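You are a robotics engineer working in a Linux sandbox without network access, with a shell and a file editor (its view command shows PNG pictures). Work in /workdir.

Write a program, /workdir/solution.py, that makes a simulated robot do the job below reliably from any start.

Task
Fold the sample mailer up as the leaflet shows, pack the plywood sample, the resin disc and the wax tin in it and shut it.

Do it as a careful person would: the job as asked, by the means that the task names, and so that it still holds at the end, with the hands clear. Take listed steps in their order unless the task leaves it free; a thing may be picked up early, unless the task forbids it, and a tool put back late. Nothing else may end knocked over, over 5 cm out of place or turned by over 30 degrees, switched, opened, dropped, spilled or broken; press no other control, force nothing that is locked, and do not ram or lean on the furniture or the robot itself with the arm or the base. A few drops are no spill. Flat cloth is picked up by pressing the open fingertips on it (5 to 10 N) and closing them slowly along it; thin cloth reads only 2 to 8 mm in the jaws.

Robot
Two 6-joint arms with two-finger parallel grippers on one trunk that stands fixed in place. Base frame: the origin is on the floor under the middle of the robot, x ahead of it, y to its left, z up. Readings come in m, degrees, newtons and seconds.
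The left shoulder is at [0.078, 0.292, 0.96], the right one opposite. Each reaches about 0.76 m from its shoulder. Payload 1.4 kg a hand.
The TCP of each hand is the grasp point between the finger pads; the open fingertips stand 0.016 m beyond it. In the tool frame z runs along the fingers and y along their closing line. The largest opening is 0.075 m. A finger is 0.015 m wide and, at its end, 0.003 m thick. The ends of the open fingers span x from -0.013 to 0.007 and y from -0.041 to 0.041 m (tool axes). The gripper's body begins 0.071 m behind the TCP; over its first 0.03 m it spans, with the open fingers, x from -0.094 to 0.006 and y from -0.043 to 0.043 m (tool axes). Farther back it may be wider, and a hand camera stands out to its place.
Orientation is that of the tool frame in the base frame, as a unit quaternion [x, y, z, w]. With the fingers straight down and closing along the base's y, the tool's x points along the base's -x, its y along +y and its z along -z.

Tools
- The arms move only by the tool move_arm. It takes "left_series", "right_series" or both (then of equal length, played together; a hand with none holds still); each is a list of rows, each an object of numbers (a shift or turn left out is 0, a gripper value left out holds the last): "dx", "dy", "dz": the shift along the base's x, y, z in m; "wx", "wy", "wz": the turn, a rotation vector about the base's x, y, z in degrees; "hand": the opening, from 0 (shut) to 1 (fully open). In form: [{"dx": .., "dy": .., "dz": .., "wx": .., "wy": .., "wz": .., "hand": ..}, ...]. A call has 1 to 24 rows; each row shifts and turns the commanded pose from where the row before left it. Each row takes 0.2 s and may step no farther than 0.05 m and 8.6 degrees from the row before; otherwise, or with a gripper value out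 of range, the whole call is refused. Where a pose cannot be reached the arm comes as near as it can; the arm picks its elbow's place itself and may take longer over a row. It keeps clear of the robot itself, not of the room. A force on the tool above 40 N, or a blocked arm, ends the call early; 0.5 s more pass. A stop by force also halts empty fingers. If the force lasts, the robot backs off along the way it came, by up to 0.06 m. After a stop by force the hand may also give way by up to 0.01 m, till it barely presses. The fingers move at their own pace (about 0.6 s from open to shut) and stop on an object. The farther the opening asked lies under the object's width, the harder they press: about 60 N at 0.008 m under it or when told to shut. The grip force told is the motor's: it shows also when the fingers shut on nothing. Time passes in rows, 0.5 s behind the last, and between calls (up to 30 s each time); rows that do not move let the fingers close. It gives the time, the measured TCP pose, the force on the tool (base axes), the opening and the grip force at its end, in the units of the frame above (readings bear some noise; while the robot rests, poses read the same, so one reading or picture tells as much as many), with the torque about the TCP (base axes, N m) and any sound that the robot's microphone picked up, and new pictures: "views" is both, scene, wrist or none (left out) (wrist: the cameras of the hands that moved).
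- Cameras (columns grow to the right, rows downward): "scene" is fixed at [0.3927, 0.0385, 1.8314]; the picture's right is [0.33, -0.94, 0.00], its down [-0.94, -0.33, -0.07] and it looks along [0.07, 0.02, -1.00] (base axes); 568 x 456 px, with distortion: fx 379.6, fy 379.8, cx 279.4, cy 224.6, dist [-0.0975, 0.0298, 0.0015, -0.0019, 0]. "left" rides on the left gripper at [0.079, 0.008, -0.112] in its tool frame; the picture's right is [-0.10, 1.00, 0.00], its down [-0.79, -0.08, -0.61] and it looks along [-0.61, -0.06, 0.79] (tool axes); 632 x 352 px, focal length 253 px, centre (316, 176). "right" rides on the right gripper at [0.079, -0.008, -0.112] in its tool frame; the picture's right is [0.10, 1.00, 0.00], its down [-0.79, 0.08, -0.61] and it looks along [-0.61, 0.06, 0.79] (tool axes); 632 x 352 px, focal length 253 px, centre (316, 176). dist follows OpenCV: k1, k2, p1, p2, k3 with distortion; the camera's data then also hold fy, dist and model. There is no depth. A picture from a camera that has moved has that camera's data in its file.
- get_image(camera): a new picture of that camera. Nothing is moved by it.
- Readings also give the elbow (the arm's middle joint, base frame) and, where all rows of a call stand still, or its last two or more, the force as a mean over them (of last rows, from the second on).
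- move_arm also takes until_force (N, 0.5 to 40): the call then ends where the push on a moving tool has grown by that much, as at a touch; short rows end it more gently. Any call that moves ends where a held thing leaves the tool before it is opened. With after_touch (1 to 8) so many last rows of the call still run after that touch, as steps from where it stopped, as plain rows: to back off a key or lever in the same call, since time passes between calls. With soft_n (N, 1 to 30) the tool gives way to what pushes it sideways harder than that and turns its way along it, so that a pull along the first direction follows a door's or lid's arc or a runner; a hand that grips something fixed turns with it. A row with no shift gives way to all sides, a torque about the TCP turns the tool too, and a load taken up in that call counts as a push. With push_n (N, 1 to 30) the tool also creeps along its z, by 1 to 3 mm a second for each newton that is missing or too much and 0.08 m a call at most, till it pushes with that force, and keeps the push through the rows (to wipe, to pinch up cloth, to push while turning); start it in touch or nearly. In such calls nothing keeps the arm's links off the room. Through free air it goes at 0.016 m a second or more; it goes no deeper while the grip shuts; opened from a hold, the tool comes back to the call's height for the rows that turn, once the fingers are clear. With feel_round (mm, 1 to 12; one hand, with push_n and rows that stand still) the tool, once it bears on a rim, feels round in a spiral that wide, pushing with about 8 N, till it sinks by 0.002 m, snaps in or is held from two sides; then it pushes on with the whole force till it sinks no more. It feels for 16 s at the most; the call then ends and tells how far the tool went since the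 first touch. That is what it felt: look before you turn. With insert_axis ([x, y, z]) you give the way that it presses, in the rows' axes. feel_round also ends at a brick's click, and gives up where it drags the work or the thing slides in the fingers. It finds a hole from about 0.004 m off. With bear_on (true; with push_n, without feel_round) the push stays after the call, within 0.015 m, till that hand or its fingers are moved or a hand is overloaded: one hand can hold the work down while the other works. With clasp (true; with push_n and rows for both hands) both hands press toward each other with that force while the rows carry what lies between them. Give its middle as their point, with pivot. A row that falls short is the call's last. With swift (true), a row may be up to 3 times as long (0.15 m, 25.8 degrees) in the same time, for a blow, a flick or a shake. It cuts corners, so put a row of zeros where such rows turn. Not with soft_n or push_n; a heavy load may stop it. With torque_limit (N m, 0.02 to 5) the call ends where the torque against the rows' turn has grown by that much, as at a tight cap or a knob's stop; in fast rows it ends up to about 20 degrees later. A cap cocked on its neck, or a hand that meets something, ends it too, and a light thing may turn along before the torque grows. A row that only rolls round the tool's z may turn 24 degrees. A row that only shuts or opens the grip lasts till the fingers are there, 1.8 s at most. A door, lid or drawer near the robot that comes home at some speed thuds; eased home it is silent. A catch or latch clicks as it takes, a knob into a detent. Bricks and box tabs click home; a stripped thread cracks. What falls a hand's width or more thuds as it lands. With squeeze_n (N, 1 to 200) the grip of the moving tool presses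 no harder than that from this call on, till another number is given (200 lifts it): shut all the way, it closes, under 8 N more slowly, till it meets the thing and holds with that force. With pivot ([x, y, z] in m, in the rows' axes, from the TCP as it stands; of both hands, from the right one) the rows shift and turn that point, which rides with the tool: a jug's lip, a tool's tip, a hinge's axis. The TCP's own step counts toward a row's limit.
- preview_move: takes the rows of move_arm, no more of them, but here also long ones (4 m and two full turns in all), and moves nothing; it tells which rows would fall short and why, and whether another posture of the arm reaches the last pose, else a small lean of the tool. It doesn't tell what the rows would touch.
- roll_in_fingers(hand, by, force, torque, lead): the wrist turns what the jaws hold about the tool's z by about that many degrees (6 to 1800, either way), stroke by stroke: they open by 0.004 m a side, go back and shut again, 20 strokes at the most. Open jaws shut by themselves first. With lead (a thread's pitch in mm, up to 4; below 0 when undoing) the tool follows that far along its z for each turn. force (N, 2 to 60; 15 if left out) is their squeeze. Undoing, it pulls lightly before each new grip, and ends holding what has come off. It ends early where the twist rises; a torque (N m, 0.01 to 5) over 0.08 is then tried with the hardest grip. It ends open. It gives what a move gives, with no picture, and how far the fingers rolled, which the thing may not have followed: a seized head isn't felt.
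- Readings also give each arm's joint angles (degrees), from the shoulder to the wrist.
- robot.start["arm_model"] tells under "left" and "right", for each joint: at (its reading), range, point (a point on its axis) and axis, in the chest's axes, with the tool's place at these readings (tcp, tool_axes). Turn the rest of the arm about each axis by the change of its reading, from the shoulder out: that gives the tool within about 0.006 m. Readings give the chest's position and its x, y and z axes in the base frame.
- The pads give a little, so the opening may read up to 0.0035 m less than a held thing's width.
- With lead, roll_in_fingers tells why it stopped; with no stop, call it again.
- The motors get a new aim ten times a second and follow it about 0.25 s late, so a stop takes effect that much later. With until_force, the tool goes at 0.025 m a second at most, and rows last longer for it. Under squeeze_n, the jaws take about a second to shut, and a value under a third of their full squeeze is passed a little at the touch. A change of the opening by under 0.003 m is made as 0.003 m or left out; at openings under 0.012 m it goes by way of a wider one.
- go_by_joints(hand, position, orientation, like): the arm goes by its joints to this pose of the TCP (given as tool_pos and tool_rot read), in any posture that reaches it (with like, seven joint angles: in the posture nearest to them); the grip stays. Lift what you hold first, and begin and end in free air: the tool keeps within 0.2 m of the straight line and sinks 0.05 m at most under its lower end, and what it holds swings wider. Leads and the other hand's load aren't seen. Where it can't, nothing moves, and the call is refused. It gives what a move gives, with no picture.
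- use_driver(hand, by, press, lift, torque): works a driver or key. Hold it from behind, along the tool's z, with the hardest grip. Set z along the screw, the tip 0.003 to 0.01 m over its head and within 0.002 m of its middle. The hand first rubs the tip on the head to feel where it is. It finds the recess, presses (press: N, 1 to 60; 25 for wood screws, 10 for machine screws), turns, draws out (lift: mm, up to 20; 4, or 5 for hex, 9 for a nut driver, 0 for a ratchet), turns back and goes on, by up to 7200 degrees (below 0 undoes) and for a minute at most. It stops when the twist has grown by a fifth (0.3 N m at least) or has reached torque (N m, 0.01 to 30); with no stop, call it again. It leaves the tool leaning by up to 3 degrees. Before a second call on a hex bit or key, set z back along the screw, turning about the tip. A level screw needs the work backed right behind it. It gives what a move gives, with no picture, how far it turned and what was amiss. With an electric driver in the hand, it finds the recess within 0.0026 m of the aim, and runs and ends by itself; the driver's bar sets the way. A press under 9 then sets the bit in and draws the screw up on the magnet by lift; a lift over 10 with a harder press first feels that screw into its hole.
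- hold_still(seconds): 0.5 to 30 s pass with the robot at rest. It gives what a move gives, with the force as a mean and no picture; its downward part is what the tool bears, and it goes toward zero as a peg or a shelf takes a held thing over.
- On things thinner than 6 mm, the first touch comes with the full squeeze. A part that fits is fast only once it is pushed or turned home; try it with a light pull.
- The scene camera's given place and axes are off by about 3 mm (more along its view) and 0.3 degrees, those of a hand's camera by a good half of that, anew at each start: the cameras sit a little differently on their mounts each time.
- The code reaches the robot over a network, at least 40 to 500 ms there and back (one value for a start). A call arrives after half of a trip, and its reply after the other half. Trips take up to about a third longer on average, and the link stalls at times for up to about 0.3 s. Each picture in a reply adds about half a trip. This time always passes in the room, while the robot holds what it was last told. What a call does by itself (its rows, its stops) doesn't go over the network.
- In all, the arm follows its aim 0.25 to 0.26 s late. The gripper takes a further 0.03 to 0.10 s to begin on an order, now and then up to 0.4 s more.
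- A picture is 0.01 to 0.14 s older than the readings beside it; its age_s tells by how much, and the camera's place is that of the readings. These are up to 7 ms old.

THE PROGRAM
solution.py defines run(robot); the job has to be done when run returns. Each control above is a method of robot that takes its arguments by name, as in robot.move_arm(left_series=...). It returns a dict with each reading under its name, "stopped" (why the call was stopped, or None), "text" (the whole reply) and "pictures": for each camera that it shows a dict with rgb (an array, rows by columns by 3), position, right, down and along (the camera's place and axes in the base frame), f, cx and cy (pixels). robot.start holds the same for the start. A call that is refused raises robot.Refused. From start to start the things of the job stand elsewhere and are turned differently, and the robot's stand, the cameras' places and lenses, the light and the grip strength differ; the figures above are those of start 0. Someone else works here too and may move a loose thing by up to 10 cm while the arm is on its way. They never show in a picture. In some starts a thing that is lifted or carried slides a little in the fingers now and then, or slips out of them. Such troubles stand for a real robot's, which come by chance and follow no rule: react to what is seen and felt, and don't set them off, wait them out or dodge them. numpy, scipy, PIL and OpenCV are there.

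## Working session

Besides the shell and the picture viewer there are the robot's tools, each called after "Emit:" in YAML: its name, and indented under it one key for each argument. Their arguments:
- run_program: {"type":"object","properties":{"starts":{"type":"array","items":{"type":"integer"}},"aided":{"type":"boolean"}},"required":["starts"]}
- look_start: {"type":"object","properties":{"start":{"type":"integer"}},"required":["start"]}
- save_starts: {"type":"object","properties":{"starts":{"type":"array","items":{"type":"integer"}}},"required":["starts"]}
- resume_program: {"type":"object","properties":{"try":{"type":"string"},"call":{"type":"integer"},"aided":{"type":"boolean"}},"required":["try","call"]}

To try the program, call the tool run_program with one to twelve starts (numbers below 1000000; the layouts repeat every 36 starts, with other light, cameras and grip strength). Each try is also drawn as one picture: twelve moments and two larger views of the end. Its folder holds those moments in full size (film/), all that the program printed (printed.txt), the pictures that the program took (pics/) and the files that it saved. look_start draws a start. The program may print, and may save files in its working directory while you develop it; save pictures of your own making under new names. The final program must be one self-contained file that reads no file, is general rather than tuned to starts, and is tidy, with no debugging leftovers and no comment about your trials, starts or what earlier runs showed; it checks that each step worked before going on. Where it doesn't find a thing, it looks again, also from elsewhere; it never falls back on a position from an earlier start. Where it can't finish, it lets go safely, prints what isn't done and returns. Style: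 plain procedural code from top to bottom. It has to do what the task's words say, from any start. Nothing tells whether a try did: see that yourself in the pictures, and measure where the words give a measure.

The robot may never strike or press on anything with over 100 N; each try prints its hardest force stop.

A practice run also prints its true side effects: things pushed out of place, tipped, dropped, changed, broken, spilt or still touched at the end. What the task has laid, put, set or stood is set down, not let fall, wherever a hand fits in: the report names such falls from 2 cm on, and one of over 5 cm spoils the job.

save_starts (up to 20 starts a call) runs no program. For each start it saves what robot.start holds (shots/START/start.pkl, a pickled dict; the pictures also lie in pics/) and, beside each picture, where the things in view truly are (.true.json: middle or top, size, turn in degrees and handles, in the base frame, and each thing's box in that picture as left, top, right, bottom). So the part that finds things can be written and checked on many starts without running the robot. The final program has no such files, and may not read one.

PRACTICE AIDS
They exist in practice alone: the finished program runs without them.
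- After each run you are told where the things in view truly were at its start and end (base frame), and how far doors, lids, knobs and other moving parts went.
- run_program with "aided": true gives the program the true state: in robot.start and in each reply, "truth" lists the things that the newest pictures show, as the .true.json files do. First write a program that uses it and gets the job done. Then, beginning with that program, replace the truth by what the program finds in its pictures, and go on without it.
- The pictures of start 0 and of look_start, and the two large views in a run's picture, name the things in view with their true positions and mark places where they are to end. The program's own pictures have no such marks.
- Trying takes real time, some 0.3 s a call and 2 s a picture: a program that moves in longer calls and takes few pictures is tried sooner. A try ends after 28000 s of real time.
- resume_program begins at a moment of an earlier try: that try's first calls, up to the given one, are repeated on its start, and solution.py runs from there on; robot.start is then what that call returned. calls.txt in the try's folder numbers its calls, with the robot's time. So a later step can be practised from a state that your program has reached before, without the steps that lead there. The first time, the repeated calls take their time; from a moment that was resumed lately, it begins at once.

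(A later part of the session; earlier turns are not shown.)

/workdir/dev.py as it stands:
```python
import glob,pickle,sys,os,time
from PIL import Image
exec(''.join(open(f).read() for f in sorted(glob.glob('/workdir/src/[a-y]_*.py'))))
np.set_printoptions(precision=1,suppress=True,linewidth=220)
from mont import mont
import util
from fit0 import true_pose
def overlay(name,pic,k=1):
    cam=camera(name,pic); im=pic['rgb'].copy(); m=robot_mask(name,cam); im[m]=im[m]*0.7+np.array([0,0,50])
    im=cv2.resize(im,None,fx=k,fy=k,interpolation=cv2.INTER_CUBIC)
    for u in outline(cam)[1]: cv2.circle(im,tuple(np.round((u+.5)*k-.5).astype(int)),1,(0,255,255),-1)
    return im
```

```bash
cd /workdir && cat f.sh; grep -v "guess\|pic " runs/060_start20/printed.txt | cut -c1-230 | head -150
```

```text
#!/bin/bash
# f.sh RUN START FROM TO [drop-regex]: lines between two stage marks
sed -n "/== stage $3/,/== stage $4/p" runs/$1_start$2/printed.txt | sed -E "s/ (${5:-xxx})=[-0-9.~]+//g; s/np\.(float|int)64//g" | cut -c1-${W:-200}
== stage 0
edge 210.0
#19 14s/27 surveyed  M[457.  90. 741.] -173 t0
   est  [ 458.9   92.6 -172.7] 
   true ply [ 303. -169.  749.] y-94 t0 res [253. -94. 748.] y69 t0 wax [316. 389. 749.] y103 t0 | est ply [ 309. -168.  -94.] res [256. -92.   0.] wax [321. 389.   0.]
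#21 18s/33 see plywood sample 0.91 [ 305. -166.  -95.] was [ 309. -168.  -94.] grasp (np.float64(-4.0), 0)  M[457.  90. 741.] -173 t0
#24 23s/41 lifted plywood sample R [185.9 237.4  34.9] F[-0.1  0.2 -2.1] o44  M[457.  90. 741.] -173 t0
#31 31s/54 parked plywood sample (np.int64(380), -410, 90) R [142.5 488.1  59.1] F[-0.1  0.1 -2.4] o65  M[457.  90. 741.] -173 t0
#33 34s/59 see resin disc 0.78 [255. -91.   0.] was [256. -92.   0.] grasp (np.float64(76.70135460532612), 0)  M[457.  90. 741.] -173 t0
#36 40s/66 lifted resin disc R [225.8 156.9  34.1] F[ 0.9  0.7 -1.8] o42  M[457.  90. 741.] -173 t0
#45 51s/83 parked resin disc (np.int64(500), -410, 90) R [ 24.  504.1  54.9] F[ 0.9  0.1 -3.1] o64  M[457.  90. 741.] -173 t0
#58 65s/109 left planned [ 457.7  -43.6 -129. ] est [ 480.7  -22.6 -138.6]  M[481. -26. 742.] -139 t0
#66 74s/121 left planned [ 474.5  -26.3 -136.2] est [ 475.   -30.5 -136.4]  M[474. -34. 742.] -136 t0
#81 89s/147 left planned [397.8 -15.6 -90.2] est [389.2 -20.  -92.4]  M[387. -25. 742.] -92 t0
#91 101s/166 right planned [395.8  -0.4 -90.2] est [392.3  -2.3 -91.5]  M[391.  -5. 742.] -91 t0
#92 101s/167 placed  M[391.  -5. 742.] -91 t0
   est  [392.3  -2.3 -91.5] 
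   true ply [ 377. -412.  749.] y-91 t0 res [ 497. -411.  748.] y39 t0 | est ply [ 380. -410.   90.] res [ 500. -410.   90.] wax [321. 389.   0.]
   checkpoint 92
== stage 1
#114 123s/201 push 18 level 1.7 L [130.  163.9   2.6] F[-6.   6.8  2.6] o60 LW=0.6 RBE=0.3 RW=0.3 M[391.  -5. 742.] -91 t0
#116 127s/207 up L [118.1 164.4  35.9] F[ 1.   3.6 -0.6] o60 LW=41.0 RBE=0.3 RW=0.3 M[391.  -5. 742.] -91 t0
#118 128s/211 free L [147.1 161.7  42.9] F[ 8.  -2.6 -1. ] o60 LW=18.3 RBE=0.3 RW=0.3 M[391.  -5. 742.] -91 t0
   est  [395.2  -1.2 -92. ] LW=19~1
#126 136s/223 push 20 level 1.1 L [127.1 165.4   2.1] F[-5.2  5.3  3.3] o60 LW=18.5 RBE=0.3 RW=0.3 M[391.  -5. 742.] -91 t0
#128 140s/229 up L [108.7 165.1  34.7] F[ 0.4  1.1 -1.5] o60 LW=57.6 RBE=0.3 RW=0.3 M[391.  -5. 742.] -91 t0
#130 142s/233 free L [147.5 164.7  42.5] F[ 3.3 -1.5 -2.5] o60 LW=29.3 RBE=0.3 RW=0.3 M[391.  -5. 742.] -91 t0
   est  [395.8  -0.5 -92.1] LW=30~1
#141 156s/253 wedged L [ 90.6 164.7   4.2] F[-1.7  1.7  0.3] o0 LW=50.6 M[391.  -5. 741.] -91 t0
#144 163s/265 lifted L [ 84.3  16.3 196.9] F[ 3.6  2.5 -1.3] o0 front=67.8 back=9.3 lid=4.4 LFE=0.4 LW=30.7 LO=2.9 RFE=-2.3 RBE=0.3 RO=3.4 M[363.  -5. 785.] -92 t68
#151 170s/279 check front front=28.2 back=-0.3 LFE=0.6 LW=29.5 LO=0.8 RBE=0.3 RO=0.7 M[393.  -6. 742.] -92 t0
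   est  [395.3  -3.2 -93. ] front=27~2 LW=28~1
#161 183s/296 wedged L [ 89.6 163.9   3.4] F[-5.7  1.5  1.2] o0 front=28.2 back=0.5 LW=51.4 LO=0.6 RBE=0.3 RW=0.4 RO=0.7 M[394.  -6. 741.] -92 t0
#164 190s/310 lifted L [ 86.   72.  110.4] F[ 5.3  3.  -1.1] o0 front=28.3 back=79.1 lid=4.7 flap=-2.5 LW=31.7 RBE=0.3 RW=0.4 RO=0.6 M[396.  -4. 741.] -93 t0
#171 196s/326 check back front=28.3 back=39.8 lid=1.0 LW=29.7 RBE=0.3 RW=0.4 RO=0.6 M[396.  -4. 741.] -93 t0
   est  [398.   -0.8 -93.6] front=28~1 back=40~0 LW=31~1
   checkpoint 171
== stage 2
#195 225s/398 held L [ 36.5 -11.   31.2] F[-7.1  2.8  8.3] o0 front=139.3 back=38.6 lid=0.6 LFE=-9.3 RFE=-9.3 RBE=0.3 RW=0.4 M[400.  -2. 741.] -94 t0
#200 230s/410 check front front=80.7 back=38.6 lid=0.6 LFE=-0.7 RFE=-0.7 RBE=0.3 RW=0.4 M[400.  -2. 742.] -94 t0
   est  [401.3   3.  -95. ] front=81~1 back=39~0 LW=31~1
#223 264s/471 held L [ 63.  -95.1  95. ] F[ 2.2 -0.3  0.9] o0 front=79.4 lid=12.3 flap=0.7 LFE=-0.7 LW=27.1 RFE=-0.7 RBE=-5.1 RW=0.4 RT=1.7 M[391.   5. 742.] -91 t0
#228 270s/484 check back front=79.4 back=78.4 lid=1.4 LBE=-1.1 LW=27.1 RFE=-0.7 RBE=-1.1 RW=0.4 RT=1.3 M[391.   5. 741.] -91 t0
   est  [392.2   7.1 -91.6] front=81~0 back=78~1 LW=31~1
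   checkpoint 228
== stage 3
#239 282s/503 before L [121.5  75.1  14.8] F[-1.4  0.5  2.4] o0 front=79.4 back=78.4 lid=1.4 LBE=-1.1 LW=27.1 RFE=-0.7 RBE=-1.1 RT=1.3 M[391.   5. 741.] -91 t0
#248 294s/526 held L [70.3 36.9 23. ] F[-1.7  1.5  0.7] o0 front=79.3 back=69.6 lid=1.1 LFE=-0.7 LBE=146.8 LW=27.1 RFE=-0.7 RBE=-1.0 RT=1.3 M[392.   6. 741.] -91 t0
#252 297s/535 check left back ear front=79.3 back=69.6 LFE=-0.7 LBE=84.6 LW=27.1 RFE=-0.7 RBE=-1.0 RT=1.3 M[392.   6. 741.] -91 t0
   est  [392.6   8.4 -91.7] front=81~1 back=69~1 LBE=87~6 LW=30~1
#253 300s/539 before L [120.3 -74.7  13.9] F[-0.5 -0.3  2.3] o0 front=79.3 back=69.6 lid=1.1 LFE=-0.7 LBE=84.6 RFE=-0.7 RBE=-1.0 RT=1.3 M[392.   6. 741.] -91 t0
#262 311s/559 held L [ 70.9 -32.4  21.2] F[ 2.5 -0.8 -0.4] o0 front=71.1 back=69.6 lid=1.0 LFE=160.3 LBE=84.6 RFE=-0.7 RBE=-1.0 RT=1.2 M[395.   7. 741.] -92 t0
#266 314s/567 check left front ear front=71.1 back=69.6 lid=1.0 LFE=92.3 LBE=84.6 RFE=-0.7 RBE=-1.0 RT=1.2 M[395.   7. 741.] -92 t0
   est  [394.6   9.5 -92.4] front=74~1 back=69~1 LFE=93~8 LBE=87~5 LW=29~0
   checkpoint 268
== stage 4
#279 330s/590 before R [122.4  78.4   9.9] F[ 0.8 -0.2  1.3] o0 front=71.1 back=69.6 LFE=92.3 LBE=84.5 RBE=-1.0 RW=0.3 RT=1.2 M[395.   7. 741.] -92 t0
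#288 341s/610 held R [70.  41.9 24.2] F[-1.6 -0.9  1.6] o0 front=71.1 back=64.5 lid=0.9 LFE=92.3 LBE=84.5 RFE=-0.6 RBE=152.0 RW=0.3 RT=1.2 M[396.   6. 741.] -92 t0
#292 345s/618 check right back ear front=71.1 back=64.5 LFE=92.3 LBE=84.5 RBE=87.6 RW=0.3 RT=1.2 M[396.   6. 741.] -92 t0
   est  [398.7   7.2 -92.4] front=71~1 back=64~1 LFE=93~8 LBE=85~4 LW=29~0 RBE=88~4
#293 348s/621 before R [122.1 -75.2   9.8] F[-1.  -2.1  2.1] o0 front=71.1 back=64.5 LFE=92.3 LBE=84.5 LW=27.0 RFE=-0.6 RBE=87.6 RT=1.2 M[396.   6. 741.] -92 t0
#302 358s/641 held R [ 71.7 -36.7  23.1] F[ 0.9 -0.8  0.3] o0 front=70.1 back=64.6 LFE=92.2 LBE=84.5 LW=27.0 RFE=165.7 RBE=87.6 RT=1.1 M[399.   4. 741.] -91 t0
#306 361s/648 check right front ear front=70.0 back=64.6 LFE=92.2 LBE=84.5 LW=27.0 RFE=95.6 RBE=87.6 RT=1.1 M[400.   4. 741.] -91 t0
   est  [401.2   6.  -91.7] front=71~1 back=64~1 LFE=93~8 LBE=85~4 LW=29~0 RFE=91~8 RBE=88~3
   checkpoint 308
== stage 5
#322 382s/678 held L [ 64.2  58.6 167.4] F[ 5.5 -0.1 -0.1] o0 front=70.0 back=84.4 lid=6.1 flap=4.8 LFE=92.2 LW=27.0 RFE=95.6 RBE=87.6 RW=-0.9 RT=1.1 M[400.   5. 741.] -90 t0
#329 393s/699 held L [ 38.  -54.6  47.4] F[-0.7  0.   1.4] o0 front=86.5 back=78.7 lid=1.4 LFE=92.2 LBE=84.5 LW=27.0 RFE=95.6 RBE=87.6 RW=-0.9 RT=1.1 M[401.   6. 741.] -90 t0
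#332 397s/706 squared front=80.9 back=78.7 lid=1.4 LW=27.0 RFE=95.6 RBE=87.6 RW=-0.9 RT=1.1 M[401.   6. 741.] -90 t0
   est  [402.2   6.1 -91.5] front=81~4 back=79~4 lid=2~4 LFE=90~6 LBE=82~2 LW=29~0 RFE=91~8 RBE=87~3
#339 404s/718 push 18 level 1.5 L [215.4 -20.5   2. ] F[-3.2  8.3 11.3] o60 front=80.9 back=78.6 lid=1.4 LFE=92.2 LBE=84.5 LT=0.5 RFE=95.6 RBE=87.5 RT=1.1 M[401.   6. 741.] -90 t0
#341 408s/724 up L [187.9 -20.1  62.2] F[1.  3.  0.1] o61 front=80.9 back=78.6 LFE=92.2 LBE=84.5 LW=27.0 LO=9.2 LT=32.1 LI=17.6 RFE=95.6 RBE=87.5 RT=1.1 M[401.   6. 741.] -90 t0
#343 409s/728 free L [229.2 -21.2  44.5] F[0.5 0.  1.9] o60 front=80.9 back=78.6 lid=1.4 LFE=92.2 LT=11.9 LI=4.2 RFE=95.6 RBE=87.5 RW=-0.9 RT=1.1 M[401.   6. 741.] -90 t0
   est  [403.1   7.5 -90.9] front=82~4 back=80~1 lid=2~4 LFE=90~6 LBE=82~2 LW=29~0 LT=15~3 LI=2~3 RFE=91~8 RBE=87~3
#346 412s/733 up L [168.  -21.   52.9] F[-0.5  3.7 -0.7] o71 front=80.9 back=78.6 LFE=92.2 LBE=84.5 LW=27.0 LO=14.9 LT=37.9 LI=17.3 RFE=95.6 RBE=87.5 M[402.   6. 741.] -90 t0
#349 418s/742 over L [109.7 -19.4  17.8] F[-1.1  2.5  3.8] o70 front=80.9 back=76.7 LFE=98.1 LBE=97.3 LW=27.0 LT=154.7 LI=12.3 RFE=95.6 RBE=87.5 M[402.   6. 741.] -90 t0
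#351 420s/746 creased front=80.8 back=76.7 LFE=92.3 LBE=84.6 LW=27.0 LT=88.8 LI=6.4 RFE=95.6 RBE=87.5 M[402.   6. 741.] -90 t0
#353 424s/755 gripped L [154.9 -15.3  35.7] F[-2.5  1.5  0.1] o2 front=80.8 back=76.6 LFE=92.3 LBE=84.6 LT=85.0 LI=4.9 RFE=95.6 RBE=87.5 RT=1.0 M[402.   7. 741.] -90 t0
#356 429s/764 raised L [108.5 -15.   91.5] F[-0.9  2.8 -3.3] o2 front=80.8 back=76.6 LFE=92.3 LBE=84.6 LW=27.0 LO=73.3 LT=24.6 RFE=95.6 RBE=87.5 M[402.   7. 742.] -90 t0
#360 433s/773 raised front=80.8 back=76.6 lid=1.2 LW=27.0 LT=50.4 LI=3.5 RFE=95.6 RBE=87.5 RW=-0.9 RT=1.0 M[402.   7. 741.] -90 t0
#362 436s/778 before L [148.2 -16.8  15.9] F[-0.8  2.1  4.4] o54 front=80.8 back=76.6 LFE=92.3 LBE=84.6 LW=27.0 LO=56.4 LT=98.8 LI=7.2 RFE=95.6 RBE=87.5 RT=1.0 M[403.   8. 741.] -90 t0
#372 445s/798 narrowed L [86.9  0.7 11.8] F[ 1.4 -1.5 -0.8] o29 front=80.8 back=77.0 LFE=89.1 LBE=89.0 LW=27.0 LO=88.7 LT=80.1 LI=80.4 RFE=95.6 RBE=87.5 M[403.   8. 741.] -90 t0
#374 447s/803 squeezed L [93.3 -0.5 11. ] F[ 2.   0.2 -0.5] o9 front=80.7 back=77.1 LFE=89.9 LBE=89.9 LW=27.0 LO=90.4 LT=68.4 LI=111.6 RFE=95.5 RBE=87.5 M[403.   8. 741.] -90 t0
#378 light O=89.9 T=69.7 I=105.2 tab x=86.47 z=2.75 open 12.6 grip 2 F[-1.6  0.9  0.1] tip [93.5 -0.4 24.4]
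#380 dragged O=90.1 T=69.3 I=106.2 tab x=87.10 z=2.70 open 13.0 grip 4 F[-1.8  1.3  6.1] tip [93.1  2.  13.4]
#382 open O=89.9 T=69.4 I=106.2 tab x=87.20 z=2.72 open 18.0 grip 0 F[-0.9 -0.1  1.4] tip [94.2  0.1 11. ]
#385 light O=89.7 T=70.4 I=104.2 tab x=86.14 z=2.74 open 12.8 grip 5 F[ 0.9  0.2 -0.5] tip [93.7 -0.8 24. ]
#387 dragged O=90.4 T=71.6 I=108.5 tab x=91.75 z=2.23 open 8.4 grip 44 F[-3.   1.1 13.8] tip [95.6  0.5 14. ]
#389 open O=90.1 T=71.3 I=107.6 tab x=90.53 z=2.31 open 18.4 grip 0 F[-1.   0.3  0.1] tip [93.7 -0.2 10.6]
#392 light O=90.0 T=71.7 I=108.5 tab x=91.86 z=2.27 open 8.6 grip 46 F[-3.3  2.1  0. ] tip [95.3 -0.4 24.3]
#394 dragged O=90.2 T=74.2 I=106.0 tab x=91.77 z=1.96 open 9.2 grip 5 F[-1.4  0.8  6.2] tip [94.8  2.1 12.8]
#396 open O=89.7 T=74.3 I=104.7 tab x=90.53 z=2.02 open 18.4 grip 0 F[-0.9 -0.4  1.3] tip [94.3  0.8 11.4]
#399 light O=89.6 T=77.0 I=103.3 tab x=91.79 z=1.70 open 8.6 grip 46 F[ 2.5 -1.7  0.5] tip [95.4 -1.4 23.8]
#401 dragged O=89.6 T=78.2 I=102.1 tab x=91.76 z=1.56 open 9.6 grip 5 F[-0.5  0.8  6.3] tip [95.3  1.8 12.5]
#403 open O=89.5 T=77.8 I=101.3 tab x=90.53 z=1.63 open 18.4 grip 0 F[-1.9  0.8  0. ] tip [94.8 -0.  10.8]
   !! 408 ['heard: click']
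#412 481s/888 pressed L [90.4 -5.8 60.3] F[-1.2 -0.4  8.5] o0 front=88.3 back=87.8 LFE=89.4 LBE=89.4 LW=27.0 LO=89.7 LT=94.8 LI=85.7 RFE=95.5 RBE=87.5 M[405.   9. 741.] -90 t0
#417 486s/898 locked LFE=89.4 LBE=89.4 LW=27.0 LO=89.5 LT=94.4 LI=84.9 RFE=95.5 RW=-0.8 RT=1.0 M[405.   9. 741.] -90 t0
   est  [407.9  10.5 -90.4] front=88~2 back=88~1 LFE=90~1 LBE=90~1 LW=25~1 LO=88~1 LT=90~3 LI=90~3 RFE=90~8 RBE=86~2
   checkpoint 417
== stage 6
#434 504s/929 push 18 level 2.2 R [214.9 -19.3   2.5] F[-3.4 -8.6 10.9] o60 front=88.3 back=87.0 LFE=89.4 LBE=89.3 LO=89.5 LT=94.4 LI=84.9 RFE=95.5 RT=0.3 M[404.   9. 741.] -91 t0
#436 508s/937 up R [182.9 -20.3  63.4] F[ 0.   0.4 -1. ] o60 front=88.3 back=87.0 LFE=89.4 LBE=89.3 LO=89.5 LT=94.4 LI=84.9 RFE=95.5 RT=1.7 RI=-1.3 M[404.   9. 741.] -91 t0
#438 509s/940 free R [231.6 -19.   45.9] F[-1.1 -0.5  2. ] o60 front=88.3 back=87.0 LFE=89.4 LBE=89.3 LW=19.0 LO=89.5 LT=94.4 LI=84.9 RT=1.7 RI=-1.3 M[405.   9. 741.] -91 t0
   est  [408.4   9.  -91.7] front=89~2 back=88~0 LFE=90~1 LBE=90~1 LW=26~1 LO=88~1 LT=90~3 LI=90~3 RFE=90~7 RBE=86~2
#443 514s/950 push 20 level 1.9 R [214.9 -19.    3. ] F[-3.7 -9.5 12.5] o60 front=88.4 back=87.0 LFE=89.4 LBE=89.3 LO=89.5 LT=94.4 LI=84.9 RFE=95.5 RT=0.9 M[405.   8. 741.] -91 t0
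#445 518s/958 up R [179.5 -20.   61.6] F[ 0.4  0.3 -1.1] o60 front=88.4 back=87.0 LFE=89.4 LBE=89.3 LO=89.5 LT=94.4 LI=84.9 RFE=95.5 RT=3.8 RI=-0.3 M[405.   8. 741.] -91 t0
#447 520s/961 free R [230.7 -19.6  44.5] F[0.1 1.5 1.5] o60 front=88.4 back=87.0 LFE=89.4 LBE=89.3 LW=19.0 LO=89.5 LT=94.4 LI=84.9 RT=3.8 RI=-0.3 M[405.   8. 741.] -91 t0
   est  [409.1   8.3 -91.9] front=89~2 back=88~0 LFE=90~1 LBE=90~1 LW=26~1 LO=88~1 LT=90~3 LI=90~3 RFE=90~7 RBE=86~2 RT=3~3
#451 524s/972 push 22 level 2.3 R [214.6 -18.7   3. ] F[-3.6 -8.8 11. ] o60 front=88.4 back=87.1 LFE=89.4 LBE=89.3 LO=89.5 LT=94.4 LI=84.8 RFE=95.5 RT=2.7 RI=0.6 M[405.   8. 741.] -91 t0
#453 528s/979 up R [185.4 -18.4  63.9] F[ 0.  -2.6 -0.5] o60 front=88.4 back=87.1 LFE=89.4 LBE=89.3 LO=89.5 LT=94.4 LI=84.8 RFE=95.5 RO=10.6 RT=33.5 RI=16.4 M[406.   8. 741.] -91 t0
#455 530s/983 free R [231.6 -19.6  45.8] F[0.2 1.  1.6] o60 front=88.4 back=87.1 LFE=89.4 LBE=89.3 LW=19.1 LO=89.5 LT=94.4 LI=84.8 RT=13.0 RI=3.2 M[406.   8. 741.] -91 t0
   est  [409.5   8.1 -92. ] front=89~2 back=88~0 LFE=90~1 LBE=90~1 LW=26~1 LO=88~1 LT=90~3 LI=90~3 RFE=90~7 RBE=86~2 RT=15~3 RI=2~3
#458 532s/990 up R [169.6 -19.7  53.2] F[ 0.8 -3.  -0.6] o70 front=88.4 back=87.1 LFE=89.4 LBE=89.3 LO=89.5 LT=94.4 LI=84.8 RFE=95.5 RO=14.8 RT=38.4 RI=15.7 M[406.   8. 741.] -91 t0
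#461 538s/1001 over R [110.2 -18.4  18.9] F[-0.8 -1.8  3.4] o70 front=88.4 back=87.2 LFE=89.4 LBE=89.3 LO=89.5 LT=94.4 LI=84.8 RFE=100.3 RBE=99.7 RI=10.8 M[406.   8. 741.] -91 t0
#463 540s/1006 creased front=88.4 back=87.2 LFE=89.4 LBE=89.3 LO=89.5 LT=94.4 LI=84.8 RFE=95.6 RT=89.8 RI=5.1 M[406.   8. 741.] -91 t0
#465 544s/1013 gripped R [154.9 -14.2  36.6] F[-1.2 -1.   0.1] o2 front=88.4 back=87.2 LFE=89.4 LBE=89.3 LO=89.5 LT=94.4 LI=84.8 RFE=95.6 RT=85.9 RI=4.0 M[406.   7. 741.] -91 t0
#468 548s/1024 raised R [109.  -13.6  91.8] F[-0.4 -2.6 -2. ] o2 front=88.4 back=87.2 LFE=89.4 LBE=89.3 LO=89.5 LT=94.4 LI=84.8 RFE=95.6 RW=-0.8 RT=26.5 RI=-0.6 M[407.   7. 741.] -91 t0
#472 553s/1032 raised front=88.4 back=87.2 lid=-2.5 LFE=89.4 LBE=89.3 LW=19.2 LO=89.5 LT=94.4 LI=84.8 RT=52.6 RI=2.2 M[407.   7. 741.] -91 t0
#474 555s/1037 before R [148.8 -15.8  16.1] F[-2.1 -1.7  3.6] o54 front=88.5 LFE=89.4 LBE=89.3 LO=89.5 LT=94.4 LI=84.8 RFE=95.6 RBE=87.6 RO=56.6 RT=101.9 RI=5.8 M[407.   7. 741.] -91 t0
#484 565s/1061 narrowed R [86.   1.1 11.7] F[0.5 2.2 0.1] o29 front=88.5 LFE=89.4 LBE=89.3 LO=89.5 LT=94.5 LI=84.8 RFE=93.0 RBE=89.5 RO=90.0 RT=98.6 RI=60.1 M[407.   6. 741.] -91 t0
#486 566s/1065 squeezed R [93.1  0.3 11.3] F[-1.3 -1.3  4. ] o8 front=88.6 LFE=89.4 LBE=89.3 LO=89.5 LT=94.5 LI=84.8 RFE=89.8 RBE=89.8 RO=90.4 RT=69.5 RI=110.6 M[408.   6. 741.] -91 t0
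#490 light O=90.0 T=70.3 I=109.8 tab x=91.81 z=2.43 open 8.6 grip 36 F[-0.9 -1.8 -0.3] tip [94.6  0.  25.1]
#492 dragged O=90.4 T=76.2 I=104.1 tab x=91.81 z=1.70 open 8.8 grip 36 F[-12.9  -3.9  29.9] tip [97.7 -0.6 18.6]
   !! 493 ['heard: click']
#494 open O=89.5 T=81.7 I=97.5 tab x=90.54 z=1.17 open 17.8 grip 0 F[-0.4 -0.6  2.6] tip [97.1  0.  12.5]
#501 580s/1100 pressed R [93.  -6.4 63. ] F[-2.5 -1.6  8.4] o0 front=89.3 LFE=89.4 LBE=89.4 LO=89.5 LT=94.5 LI=84.8 RFE=90.0 RBE=90.0 RO=90.4 RT=92.7 RI=86.6 M[409.   6. 741.] -91 t0
#506 585s/1110 locked LFE=89.4 LW=22.6 LO=89.5 LT=94.5 LI=84.8 RFE=89.4 RBE=89.4 RW=-0.8 RO=89.5 RT=92.9 RI=86.4 M[409.   6. 741.] -92 t0
   est  [412.    7.2 -92.6] front=88~2 back=87~0 LFE=89~1 LBE=90~1 LW=26~1 LO=88~0 LT=90~3 LI=90~3 RFE=90~1 RBE=90~1 RO=88~1 RT=90~3 RI=90~3
   checkpoint 506
== stage 7
#508 588s/1114 see plywood sample 0.80 [ 378. -412.  -91.] was [ 380. -410.   90.] grasp (np.float64(0.0), 30) front=89.4 back=89.0 lid=-1.5 flap=1.2 LFE=89.4 LW=22.6 LO=89.5 LT=94.5 LI=84.8 RT=92.9 RI=86.4 M[409.   6. 741.] -92 t
#511 593s/1120 lifted plywood sample R [420.3 -15.8  33.8] F[ 0.3 -0.2 -2.8] o44 front=89.4 back=89.0 lid=-1.5 flap=1.2 LFE=89.4 LW=22.6 LO=89.5 LT=94.5 LI=84.8 RT=92.9 RI=86.4 M[409.   6. 741.] -92 t0
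#516 597s/1129 in hand plywood sample 0.73 [-1.  -0.   1.6] R [184.  -20.6  42.7] F[-3.  -1.7  0.4] o44 LFE=89.4 LW=22.6 LO=89.5 LT=94.5 LI=84.8 RFE=89.4 RBE=89.4 RW=-0.8 RO=89.5 RT=92.9 RI=86.4 M[409.   6. 741.] -92 t0
   true ply [ 382. -178.  786.] y-92 t0 res [ 497. -411.  748.] y39 t0 wax [316. 389. 749.] y103 t0 | est ply [ 378. -412.  -91.] res [ 500. -410.   90.] wax [321. 389.   0.]
#521 604s/1142 lowered R [ 2.1  2.2 13.9] F[-1.7 -1.8  1.2] o44 front=89.4 back=89.1 lid=-1.5 LFE=89.4 LO=89.5 LI=84.8 RFE=89.4 RBE=89.4 RO=89.5 RT=92.9 RI=86.4 M[409.   6. 743.] -92 t2
#527 609s/1153 released R [1.1 2.1 7.8] F[-0.3 -0.6  2.2] o52 front=89.4 back=88.9 lid=-2.1 LFE=89.4 LO=89.5 LI=84.8 RFE=89.4 RBE=89.4 RO=89.5 RT=92.9 RI=86.4 M[411.   7. 742.] -93 t0
#530 611s/1157 packed plywood sample 0.36 [ 42.8 -14.1 -78.4] R [ 2.5 -1.6 82.8] F[ 1.6  0.7 -2.6] o51 front=89.4 back=89.0 lid=-1.5 flap=1.2 LT=94.5 LI=84.8 RBE=89.4 RW=-0.8 RO=89.5 RT=92.9 RI=86.4 M[411.   7. 741.] -93 t0
   true ply [414.   3. 752.] y-95 t0 res [ 497. -411.  748.] y39 t0 wax [316. 389. 749.] y103 t0 | est ply [414.8   4.1   0. ] res [ 500. -410.   90.] wax [321. 389.   0.]
#533 617s/1164 see resin disc 0.74 [ 498. -414.    0.] was [ 500. -410.   90.] grasp (np.float64(45.96375653207352), 0) front=89.4 back=89.0 lid=-1.5 flap=1.2 LFE=89.4 LW=22.7 LO=89.5 LT=94.5 LI=84.8 RO=89.5 RT=92.9 RI=86.4 M[411.
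#535 618s/1167 see resin disc 0.78 [ 498. -414.    0.] was [ 498. -414.    0.] grasp (np.float64(45.41108126712537), 0) front=89.4 back=89.0 lid=-1.5 flap=1.2 LFE=89.4 LW=22.7 LO=89.5 LT=94.5 LI=84.8 RO=89.5 RT=92.9 RI=86.4 M[411.
#538 623s/1173 lifted resin disc R [416.1 103.6  33.7] F[ 4.4 -0.3 -2.8] o42 front=89.4 back=89.0 lid=-1.5 flap=1.2 LFE=89.4 LW=22.7 LO=89.5 LT=94.5 LI=84.8 RO=89.5 RT=92.9 RI=86.4 M[411.   7. 741.] -93 t0
#543 627s/1182 in hand resin disc 0.64 [ -1.   -0.  -87.2] R [184.9 -18.2  44.5] F[-3.5 -2.4  0.3] o42 front=89.4 LFE=89.4 LW=22.7 LO=89.5 LT=94.5 LI=84.8 RBE=89.4 RW=-0.8 RO=89.5 RT=92.9 RI=86.4 M[411.   7. 741.] -93 t0
   true ply [414.   3. 752.] y-95 t0 res [ 383. -177.  785.] y81 t11 wax [316. 389. 749.] y103 t0 | est ply [414.8   4.1   0. ] res [ 498. -414.    0.] wax [321. 389.   0.]
#548 634s/1193 lowered R [53.9  8.1 14. ] F[-2.5 -3.6  2.1] o42 front=89.4 back=89.0 lid=-4.2 LFE=89.4 LW=22.7 LT=94.5 RBE=89.4 RW=-0.8 RO=89.5 RT=92.9 RI=86.4 M[411.   7. 741.] -93 t0
#551 637s/1199 released R [52.3  9.6 12.7] F[-2.1 -1.9  1.2] o50 front=89.4 back=89.0 lid=-3.4 LFE=89.4 LW=22.7 LT=94.5 RBE=89.4 RW=-0.8 RO=89.5 RT=92.9 RI=86.4 M[411.   7. 742.] -93 t1
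#554 638s/1204 packed resin disc 0.66 [ 50.9  10.1 -87.2] R [58.8  6.4 83.2] F[ 0.6  0.6 -1.9] o50 front=89.4 back=89.0 lid=-1.4 flap=-0.8 LW=22.7 LT=94.5 RBE=89.4 RW=-0.8 RO=89.5 RT=92.9 RI=86.4 M[411.   7. 741.] -93 t0
   true ply [414.   3. 752.] y-95 t0 res [417. -49. 751.] y81 t0 wax [316. 389. 749.] y103 t0 | est ply [414.8   4.1   0. ] res [420.4 -44.3   0. ] wax [321. 389.   0.]
#557 644s/1210 see wax tin 0.80 [324. 391.   0.] was [321. 389.   0.] grasp (np.float64(-41.170820383554386), 0) front=89.4 back=89.0 lid=-1.4 flap=-0.8 LFE=89.4 LT=94.5 LI=84.8 RW=-0.8 RO=89.5 RT=92.9 RI=86.4 M[411.   7. 741.] -9
#560 649s/1216 lifted wax tin L [ 379.3 -109.2   33.4] F[ 1.4 -0.8 -2.9] o45 front=89.4 back=89.0 lid=-1.4 flap=-0.8 LFE=89.4 LT=94.5 LI=84.8 RW=-0.8 RO=89.5 RT=92.9 RI=86.4 M[411.   7. 741.] -93 t0
```

View /workdir/runs/060_start20/film.png

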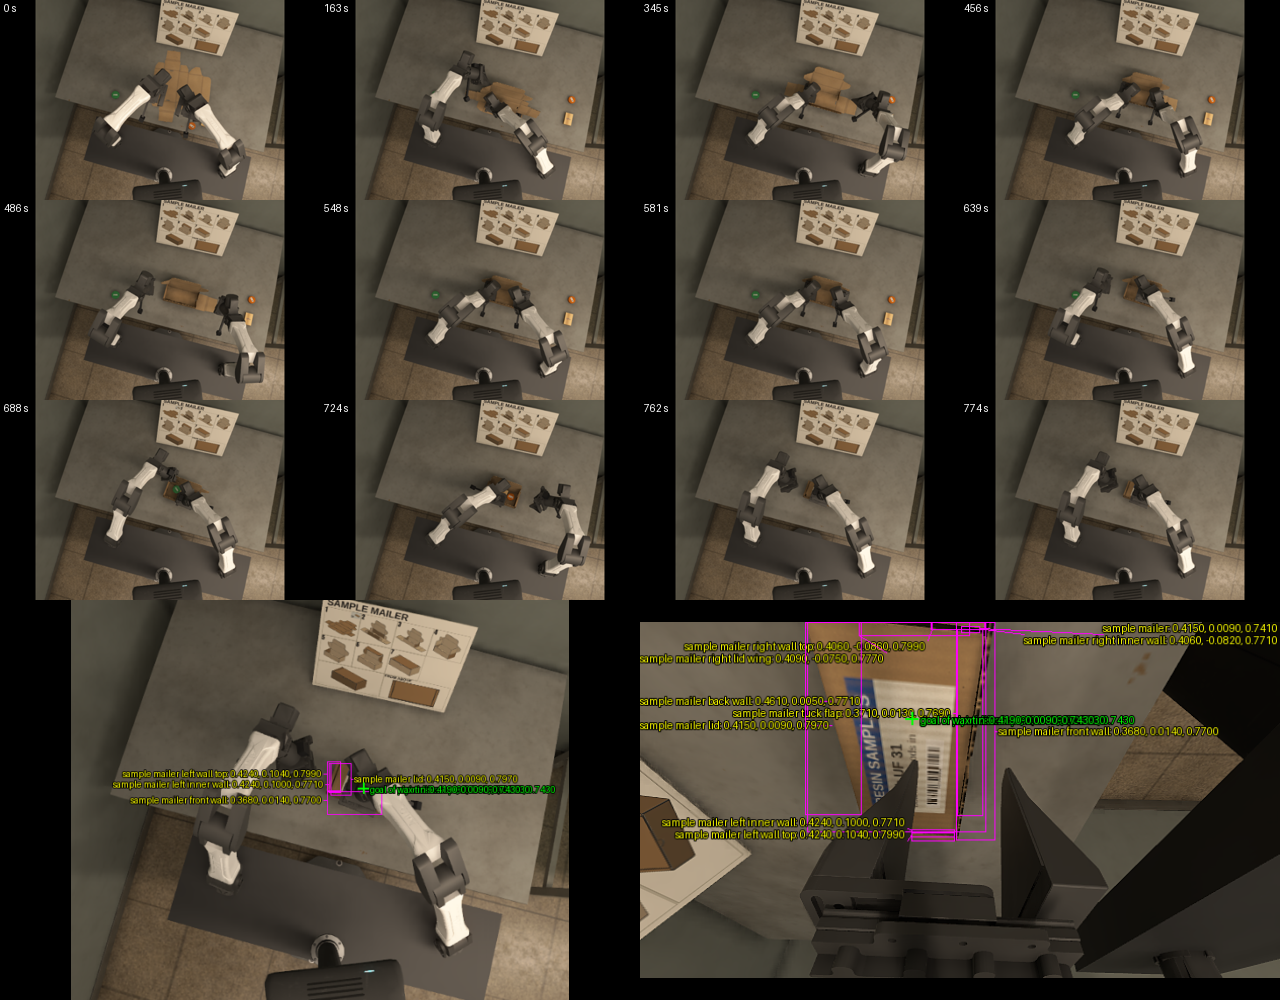

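```bash
cd /workdir && grep -v "guess\|pic " runs/060_start20/printed.txt | sed -n '151,200p' | sed -E 's/ (LFE|LBE|RFE|RBE|LO|LT|LI|RO|RT|RI)=[-0-9.~]+//g' | cut -c1-220; cat t8.py; cat t9.py | head -50; cat chk.py
```

```text
#565 652s/1225 in hand wax tin 0.61 [ -0.9   2.1 -86.3] L [184.3 -23.6  43.7] F[-2.   0.7 -0.7] o45 front=89.4 LW=22.7 RW=-0.8 M[411.   7. 741.] -93 t0
   true ply [414.   3. 752.] y-95 t0 res [417. -49. 751.] y81 t0 wax [397. 189. 789.] y53 t11 | est ply [414.8   4.1   0. ] res [420.4 -44.3   0. ] wax [324. 391.   0.]
   !! 569 ['the left forearm leant on something, up to 12 N']
#569 658s/1235 lowered L [43.9 23.6 24.2] F[-3.6  2.2  9. ] o45 front=89.4 back=89.0 lid=7.7 LW=22.7 M[412.   7. 749.] -93 t9
   !! 570 ['the left forearm leant on something, up to 17 N']
#570 659s/1237 released L [42.5 23.1 23.9] F[-4.2  2.7 10.8] o54 front=88.7 back=87.4 lid=3.8 LW=22.7 M[415.   9. 745.] -96 t5
   !! 571 ['the left forearm leant on something, up to 11 N']
#573 661s/1242 packed wax tin 0.80 [ 42.2  27.4 -86.3] L [52.1  4.6 82.7] F[ 3.4 -2.6 -1.8] o54 front=89.1 back=89.0 lid=-1.5 LW=22.8 M[415.   9. 741.] -96 t0
   true ply [419.   2. 752.] y-99 t0 res [419. -48. 751.] y79 t0 wax [441.  46. 752.] y48 t0 | est ply [414.8   4.1   0. ] res [420.4 -44.3   0. ] wax [427.5  49.9   0. ]
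   checkpoint 574
== stage 8
#585 674s/1266 front gripped R [ 50.1 -47.7  35. ] F[-3.2 -3.4 22.4] o3 front=89.8 back=89.2 lid=-1.3 LW=22.8 RW=-0.8 M[415.   9. 741.] -96 t0
#586 676s/1273 behind L [114.5  79.8 109. ] F[ 7.7  1.  -0.4] o0 front=89.9 back=89.3 LW=22.8 M[415.   9. 741.] -96 t0
#596 688s/1308 pinched L [ 56.   44.2 107.9] F[1.2 0.7 0.7] o10 front=90.1 lid=0.7 LW=168.4 M[415.   9. 742.] -96 t0
#600 691s/1317 check left wing front=90.1 back=89.6 lid=-0.7 LW=97.3 RW=-0.7 M[415.   9. 742.] -96 t0
   est  [417.7   9.  -96.7] front=89~0 back=88~0 LW=98~7
#614 705s/1343 front gripped L [ 46.3 -49.   35.2] F[-0.7  0.5 23. ] o2 front=89.8 back=89.6 lid=-0.7 LW=97.3 RW=-0.7 M[414.   9. 742.] -95 t0
#615 708s/1350 behind R [118.1  79.5 110.9] F[ 7.3 -0.5 -0.9] o0 front=89.8 back=89.6 lid=-0.7 LW=97.3 RW=-0.7 M[414.   9. 742.] -95 t0
#625 721s/1391 pinched R [ 60.1  44.5 109.7] F[-0.1 -0.4 -0.8] o10 front=89.9 lid=0.7 LW=97.3 RW=168.4 M[414.   9. 742.] -95 t0
#629 724s/1405 check right wing front=89.8 back=89.9 LW=97.3 RW=97.5 M[414.   9. 742.] -95 t0
   est  [416.6   8.7 -95.8] front=89~0 back=88~0 LW=97~4 RW=98~6
#631 728s/1415 flap gripped R [ 58.8  48.9 174.4] F[-1.7 -0.6  0.5] o2 front=89.8 back=90.0 lid=0.7 flap=-1.6 LW=97.3 RW=97.5 M[414.   9. 742.] -96 t0
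#637 737s/1448 flap bent R [ 57.8  58.4 155.4] F[-2.3 -3.5  3.7] o2 front=89.7 back=84.6 lid=-13.0 flap=83.8 LW=97.3 RW=97.4 M[415.   9. 741.] -95 t0
#647 745s/1471 check flap lid=-0.8 flap=42.8 LW=97.3 RW=97.4 M[415.   9. 741.] -95 t0
   est  [418.7   8.6 -95.8] front=90~0 back=88~0 flap=43~1 LW=97~4 RW=98~3
   checkpoint 647
#661 762s/1495 in R [ 20.8 -29.6  79.7] F[-1.3 -1.8  1.8] o50 front=89.2 back=91.3 lid=67.4 flap=105.0 LW=96.5 RW=96.7 M[415.   9. 741.] -96 t0
#663 764s/1498 down R [ 20.5 -33.4  66.1] F[1.4 0.1 3.9] o50 front=89.3 back=91.3 lid=83.1 flap=95.9 LW=96.5 RW=96.7 M[415.   9. 741.] -96 t0
#671 773s/1510 pressed R [ 21.7 -33.4  57.3] F[ 0.8  0.2 12.8] o50 front=89.1 back=91.4 lid=91.5 flap=88.1 LW=96.5 RW=96.7 M[415.   9. 741.] -96 t0
#673 774s/1512 shut front=89.1 back=91.3 lid=91.5 flap=88.1 LW=96.5 RW=96.7 M[415.   9. 741.] -96 t0
   checkpoint 673
exec(open('/workdir/chk.py').read())
from scipy.optimize import differential_evolution
import warnings; warnings.simplefilter('ignore')
place(408,0,-90)
def boxd(P,lo,hi):
    q=np.maximum(np.array(lo)-P,P-np.array(hi)); return np.linalg.norm(np.maximum(q,0),axis=1)+np.minimum(q.max(1),0)
WALLS=[((-95,-48,0),(95,-45.2,59)),((-95,45.2,0),(95,49,59)),((90,-46,0),(100,46,61)),((-100,-46,0),(-90,46,61)),((-135,47,60),(135,52,142)),((-81,48,60),(81,56,201))]
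FP={}
def fpts(op):
    if op not in FP:
        z=np.arange(14,-71,-4.); back,thick=(np.interp(-z,(-14,12,60,71),v) for v in((-5,-25.6,-60,-80),(2.3,6.4,24,24)))
        FP[op]=np.vstack([np.c_[back+(7-back)*a,s*(op/2+thick*b),z] for a in(0,.25,.5,.75,1) for b in(0,1) for s in(1,-1)]+[hand_hulls(op)[0]])
    return FP[op]
def clear(item,hand,x,y,heading,lean,tilt,before,verbose=False):
    tool=held(heading,lean,heading+180); tool=turn(tilt*np.array([cos(heading),sin(heading),0]))@tool
    s=-SIDE[hand]; op=SIZE[item][0]+6
    p,t,_=at(hand,(x*s,y,2.6+8+abs(sin(tilt))*SIZE[item][0]/2),tool,op); r,o=mailer_frame()
    P=(p+fpts(op)@t.T-o)@r
    q=inverse(hand,p,t); _,_,J,AX=forward(hand,q)
    M=(np.array([J[4]+AX[4]*SIDE[hand]*k for k in(0,35,50,64)])-o)@r
    d={'wall':min(boxd(P,*w).min() for w in WALLS),'motor':(min(boxd(M,*w).min() for w in WALLS[4:])-33)/2,'joint':min((q-RANGE[:,0]).min(),(RANGE[:,1]-q).min())/2}
    rad=SIZE[item][0]/2; ry=SIZE[item][1]/2
    d['wing']=80-abs(x)-rad+3; d['flap']=y-ry+38+3; d['back']=45-y-ry
    for it,(bx,by) in before.items():
        if it==PLY:
            d['f-ply']=boxd(P,(bx-22.5,by-35,0),(bx+22.5,by+35,20.6)).min(); d['ply']=boxd(np.array([[x,y,10]]),(bx-22.5,by-35,0),(bx+22.5,by+35,20.6))[0]-rad
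        else:
            R=SIZE[it][0]/2; h=np.hypot(P[:,0]-bx,P[:,1]-by)-R; v=P[:,2]-2.6-HEIGHT[it]
            d['f-'+it[:3]]=(np.hypot(np.maximum(h,0),np.maximum(v,0))+np.minimum(np.maximum(h,v),0)).min(); d[it[:3]]=np.hypot(x-bx,y-by)-R-rad
    if verbose: print(item,hand,np.array([x,y,heading,lean,tilt]),{k:round(float(v),1) for k,v in d.items()})
    return min(d.values())
if __name__=='__main__':
    T=float(sys.argv[1]); plyx=eval(sys.argv[2])
    def f(v,verbose=False):
        a=clear(PLY,'right',v[0],v[1],90,v[2],0,{},verbose); b=clear(DISC,'right',*v[3:8],{PLY:v[:2]},verbose); c=clear(TIN,'left',*v[8:13],{PLY:v[:2],DISC:v[3:5]},verbose)
        return -min(a,b,c)-0.05*(a+b+c)
    B=[plyx,(-3,10),(20,34)]+[(-58,58),(-16,22),(40,200),(-10,38),(-T,T)]*2
    r=differential_evolution(f,B,popsize=8,maxiter=int(sys.argv[3]),seed=int(sys.argv[4]),polish=False,tol=0); print(r.fun); f(r.x,True)
exec(open('/workdir/t8.py').read().split("if __name__")[0])
T=float(sys.argv[1])
def f(v,verbose=False):
    a=clear(PLY,'right',v[0],v[1],90,v[2],v[13],{},verbose); b=clear(DISC,sys.argv[3],*v[3:8],{PLY:v[:2]},verbose); c=clear(TIN,'left',*v[8:13],{PLY:v[:2],DISC:v[3:5]},verbose)
    return -min(a+2,b+1.5,c)-0.05*(a+b+c)
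B=[(25,58),(-3,10),(20,34)]+[(-62,0),(-16,22),(55,125),(15,40),(-T,T)]*2+[(-T,T)]
r=differential_evolution(f,B,popsize=8,maxiter=300,seed=int(sys.argv[2]),polish=False,tol=0); print(r.fun); f(r.x,True)
# offline clearance checks
exec(open('/workdir/dev.py').read())
from scipy.spatial import cKDTree, ConvexHull
def hull_pts(P,step=5):
    out=[]
    for tri in ConvexHull(P,qhull_options='QJ').simplices:
        a,b,c=P[tri]; n=int(max(np.linalg.norm(a-b),np.linalg.norm(a-c),np.linalg.norm(b-c))/step)+1
        for i in range(n+1):
            for j in range(n+1-i): out.append(a+(b-a)*i/n+(c-a)*j/n)
    out=np.array(out); return out[np.unique(np.round(out/3),axis=0,return_index=True)[1]]
_HP={}
def hand_pts(op):
    op=round(op/3)*3
    if op not in _HP:
        H=hand_hulls(op); _HP[op]=(hull_pts(H[0],7),np.vstack([hull_pts(h,4) for h in H[1:]]))
    return _HP[op]
def line(a,b,r,n=10): return np.c_[np.linspace(a,b,n),np.full(n,r)]
def arm_spheres(hand,pose):
    p,t,op=pose; q=inverse(hand,p,t); _,_,J,AX=forward(hand,q); body,fing=hand_pts(op); s=SIDE[hand]
    L=lambda v:p+t@np.array(v,float)
    return {'finger':np.c_[p+fing@t.T,np.zeros(len(fing))],'body':np.c_[p+body@t.T,np.zeros(len(body))],
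      'motor':line(L([-44,0,-125]),J[4],38),'cam':line(L([0,0,-130]),L([85,8*s,-120]),16),'yawmotor':line(J[4]+AX[4]*s*35,J[4]+AX[4]*s*64,33,4),'wrist':line(J[4],J[3],42),'fore':line(J[2],J[3],42,20),'upper':line(J[1],J[2],45,20)}
def gap(A,B):
    if A[0,3]==0 and B[0,3]==0: return cKDTree(A[:,:3]).query(B[:,:3])[0].min()
    return cKDTree(A[:,:3]).query(B[:,:3])[0].min()-A[0,3]-B[0,3]
def hands_gap(pl,pr):
    A,B=arm_spheres('left',pl),arm_spheres('right',pr)
    return min((gap(a,b),ka,kb) for ka,a in A.items() for kb,b in B.items())
def chest_gap(hand,pose):
    A=arm_spheres(hand,pose); best=[]
    for k,a in A.items():
        if k in('upper',): continue
        d=np.maximum(0,np.maximum(np.array([-130,-400,850])-a[:,:3],a[:,:3]-[168,400,920])); best.append(((np.linalg.norm(d,axis=1)-a[:,3]).min(),k))
    return min(best)
def table_gap(hand,pose):
    return min(((a[:,2]-a[:,3]).min()-TABLE,k) for k,a in arm_spheres(hand,pose).items() if k!='finger')
def panel_gaps(hand,pose,angles,limit=10):
    r,o=mailer_frame(); F=panel_frames(angles); out={}
    A=arm_spheres(hand,pose)
    for n,(a,b) in F.items():
        poly=PANELS[n][3][:,:2]; e=np.roll(poly,-1,0)-poly; nn=np.c_[e[:,1],-e[:,0]]/np.linalg.norm(e,axis=1)[:,None]
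        if n=='front': poly=poly[[0,-3,-2,-1]]; e=np.roll(poly,-1,0)-poly; nn=np.c_[e[:,1],-e[:,0]]/np.linalg.norm(e,axis=1)[:,None]
        for k,P in A.items():
            l=((P[:,:3]-o)@r-b)@a
            d2=((l[:,None,:2]-poly)*nn).sum(2).max(1); dz=abs(l[:,2]-CARD/2)-CARD/2
            d=np.where((d2<0)&(dz<0),np.maximum(d2,dz),np.hypot(np.maximum(d2,0),np.maximum(dz,0)))-P[:,3]
            if d.min()<limit: out[n+'/'+k]=round(float(d.min()))
    return out
def place(x,y,yaw):
    start_state(); S['x'][POSE]=x,y,yaw
def report(tag,angles=None,**poses):
    txt=tag+': '
    for h,p in poses.items():
        q=inverse(h,p[0],p[1]); m=np.minimum(q-RANGE[:,0],RANGE[:,1]-q); c=chest_gap(h,p); t=table_gap(h,p)
        txt+=f"{h[0].upper()} m{m.min():.0f}(j{m.argmin()+1})"+(f" chest{c[0]:.0f}{c[1]}" if c[0]<60 else '')+(f" table{t[0]:.0f}{t[1]}" if t[0]<30 else '')+' '
        if angles is not None: txt+=str(panel_gaps(h,p,angles))+' '
    if len(poses)==2:
        g=hands_gap(poses['left'],poses['right']); txt+=f"hands {g[0]:.0f} {g[1]}-{g[2]}"
    print(txt)

def tipm(hand,pose,finger=0):
    r,o=mailer_frame(); s=-SIDE[hand]
    return r.T@(pose[0]+pose[1]@(TIP+[0,s*finger*pose[2]/2,0])-o)*[s,1,1]
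def mir(A): return {k.replace('right','LL').replace('left','right').replace('LL','left'):v for k,v in A.items()}
```

```bash
cd /workdir && W=190 ./f.sh 060 27 0 3 "LFE|LBE|RFE|RBE|RW" | grep -v "guess" | tail -42; echo; W=190 ./f.sh 060 35 0 3 "LFE|LBE|RFE|RBE|RW" | grep -v guess | tail -22
```

```text
#197 228s/373 push 20 level 1.3 L [129.3 165.5   3.3] F[-3.5  6.6  6.6] o60 LW=1.2 M[346.   0. 742.] -88 t0
#199 231s/381 up L [116.6 166.2  36.2] F[0.1 3.6 0.6] o61 LW=41.8 M[346.   0. 742.] -88 t0
#201 233s/386 free L [148.3 164.4  42.6] F[ 0.8  0.1 -1.3] o60 LW=18.7 M[346.   0. 742.] -88 t0
   est  [334.    2.4 -88.9] LW=16~1
#209 242s/405 push 22 level 0.8 L [126.8 166.2   2.7] F[-4.3  6.8  7.3] o60 LW=20.2 M[346.   0. 742.] -88 t0
#211 245s/412 up L [104.8 166.3  35. ] F[ 1.7  0.4 -1.3] o60 LW=63.6 M[346.   0. 742.] -88 t0
#213 247s/418 free L [147.6 164.9  43.2] F[ 3.4 -1.4 -1.3] o60 LW=32.8 M[346.   0. 742.] -88 t0
   est  [334.3   2.6 -88.9] LW=32~1
#223 261s/443 wedged L [ 90.9 163.8   2.7] F[3.  2.5 0.2] o0 LW=51.8 M[346.   0. 742.] -88 t0
#226 268s/459 lifted L [ 84.6  18.6 197.8] F[ 4.1  4.8 -0.4] o0 front=66.7 back=10.1 lid=4.9 flap=-0.8 LW=34.6 LO=2.9 RO=3.3 M[319.  -2. 785.] -89 t67
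#233 276s/475 check front front=27.7 LW=32.9 LO=0.8 RO=0.8 M[348.  -1. 742.] -89 t0
   est  [334.9   0.5 -90. ] front=25~1 LW=32~1
#242 288s/492 wedged L [ 89.8 164.7   2.1] F[ 1.9  0.9 -1.1] o0 front=27.7 lid=0.4 flap=-0.8 LW=51.4 RO=0.8 M[349.  -1. 741.] -89 t0
#245 295s/509 lifted L [ 85.3  71.8 109.8] F[ 4.5  2.5 -3.1] o0 front=27.8 back=78.3 lid=5.7 flap=-1.3 LW=35.3 LO=0.4 RO=0.7 M[350.   0. 741.] -90 t0
#252 302s/522 check back front=27.8 back=39.3 lid=1.0 LW=33.0 RO=0.7 M[350.   0. 741.] -90 t0
   est  [337.2   1.9 -90.7] front=27~1 back=40~0 LW=34~1
   checkpoint 252
== stage 2
   pic 266 scene 0.51
   pic 266 left 0.0
   pic 266 right 0.0
   pic 266 left 0.0
   pic 266 right 0.0
#266 319s/547 check front front=28.3 M[411.   0. 752.] -90 t12
   est  [396.3  -1.5 -91.5] front=50~1 back=40~0 LW=34~1
   pic 279 left 0.0
   !! 288 ['stopped in row 1 (right hand): the force on the tool passed its limit at 40 N (the readings are from after the stop); the commanded pose is now the measured one']
#289 351s/594 held L [ 39.8 -85.1  40.6] F[ 0.  -0.1  0.6] o0 front=33.9 back=35.2 lid=-0.3 LO=0.5 RO=0.3 M[431.  -2. 741.] -95 t0
   pic 294 scene 0.58
   pic 294 left 0.0
#294 356s/604 check front front=30.6 back=36.5 M[446.  -4. 741.] -102 t0
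   est  [ 392.7   -0.9 -100.8] front=81~4 back=40~0 LW=34~1
   !! 308 ['left hand out of reach, approached as far as the arm can: row 14 (row 14: the arm is stretched; short by 0.013 m and 0.0 degrees)']
#316 390s/657 held L [ 61.1 -93.2  94.5] F[ 2.4 -0.7  0.3] o0 back=88.9 lid=7.1 flap=2.4 LW=31.3 RI=1.2 M[312.  11. 742.] -55 t0
   pic 321 scene 0.0
   pic 321 right 0.0
   pic 321 scene 0.0
   pic 321 right 0.0
#321 396s/670 check back front=30.7 back=45.8 lid=0.7 flap=1.4 LW=31.3 RI=0.5 M[313.   9. 742.] -55 t0
   est  [ 392.7   -0.9 -100.8] front=81~4 back=110~6 lid=2~4 LW=34~1
   checkpoint 321
== stage 3

  File "<frozen runpy>", line 203, in _run_module_as_main
  File "<frozen runpy>", line 88, in _run_code
  File "solution.py", line 1723, in run
    try: experiment(robot)
         ~~~~~~~~~~^^^^^^^
  File "solution.py", line 1745, in experiment
    print('== stage',k); stage(); checkpoint()
                         ~~~~~^^
  File "solution.py", line 1662, in <lambda>
    STAGES = [arrange, lambda: lift_walls("right", "left"), lambda: stand_walls("right", "left"),
                               ~~~~~~~~~~^^^^^^^^^^^^^^^^^
  File "solution.py", line 1352, in lift_walls
    hold(holder, spot, tool, 20)
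    ~~~~^^^^^^^^^^^^^^^^^^^^^^^^
  File "solution.py", line 652, in hold
    press(hand, force)
    ~~~~~^^^^^^^^^^^^^
  File "solution.py", line 555, in press
    raise Trouble(f"the {hand} hand finds nothing firm to press on")
<run_path>.Trouble: the right hand finds nothing firm to press on
```

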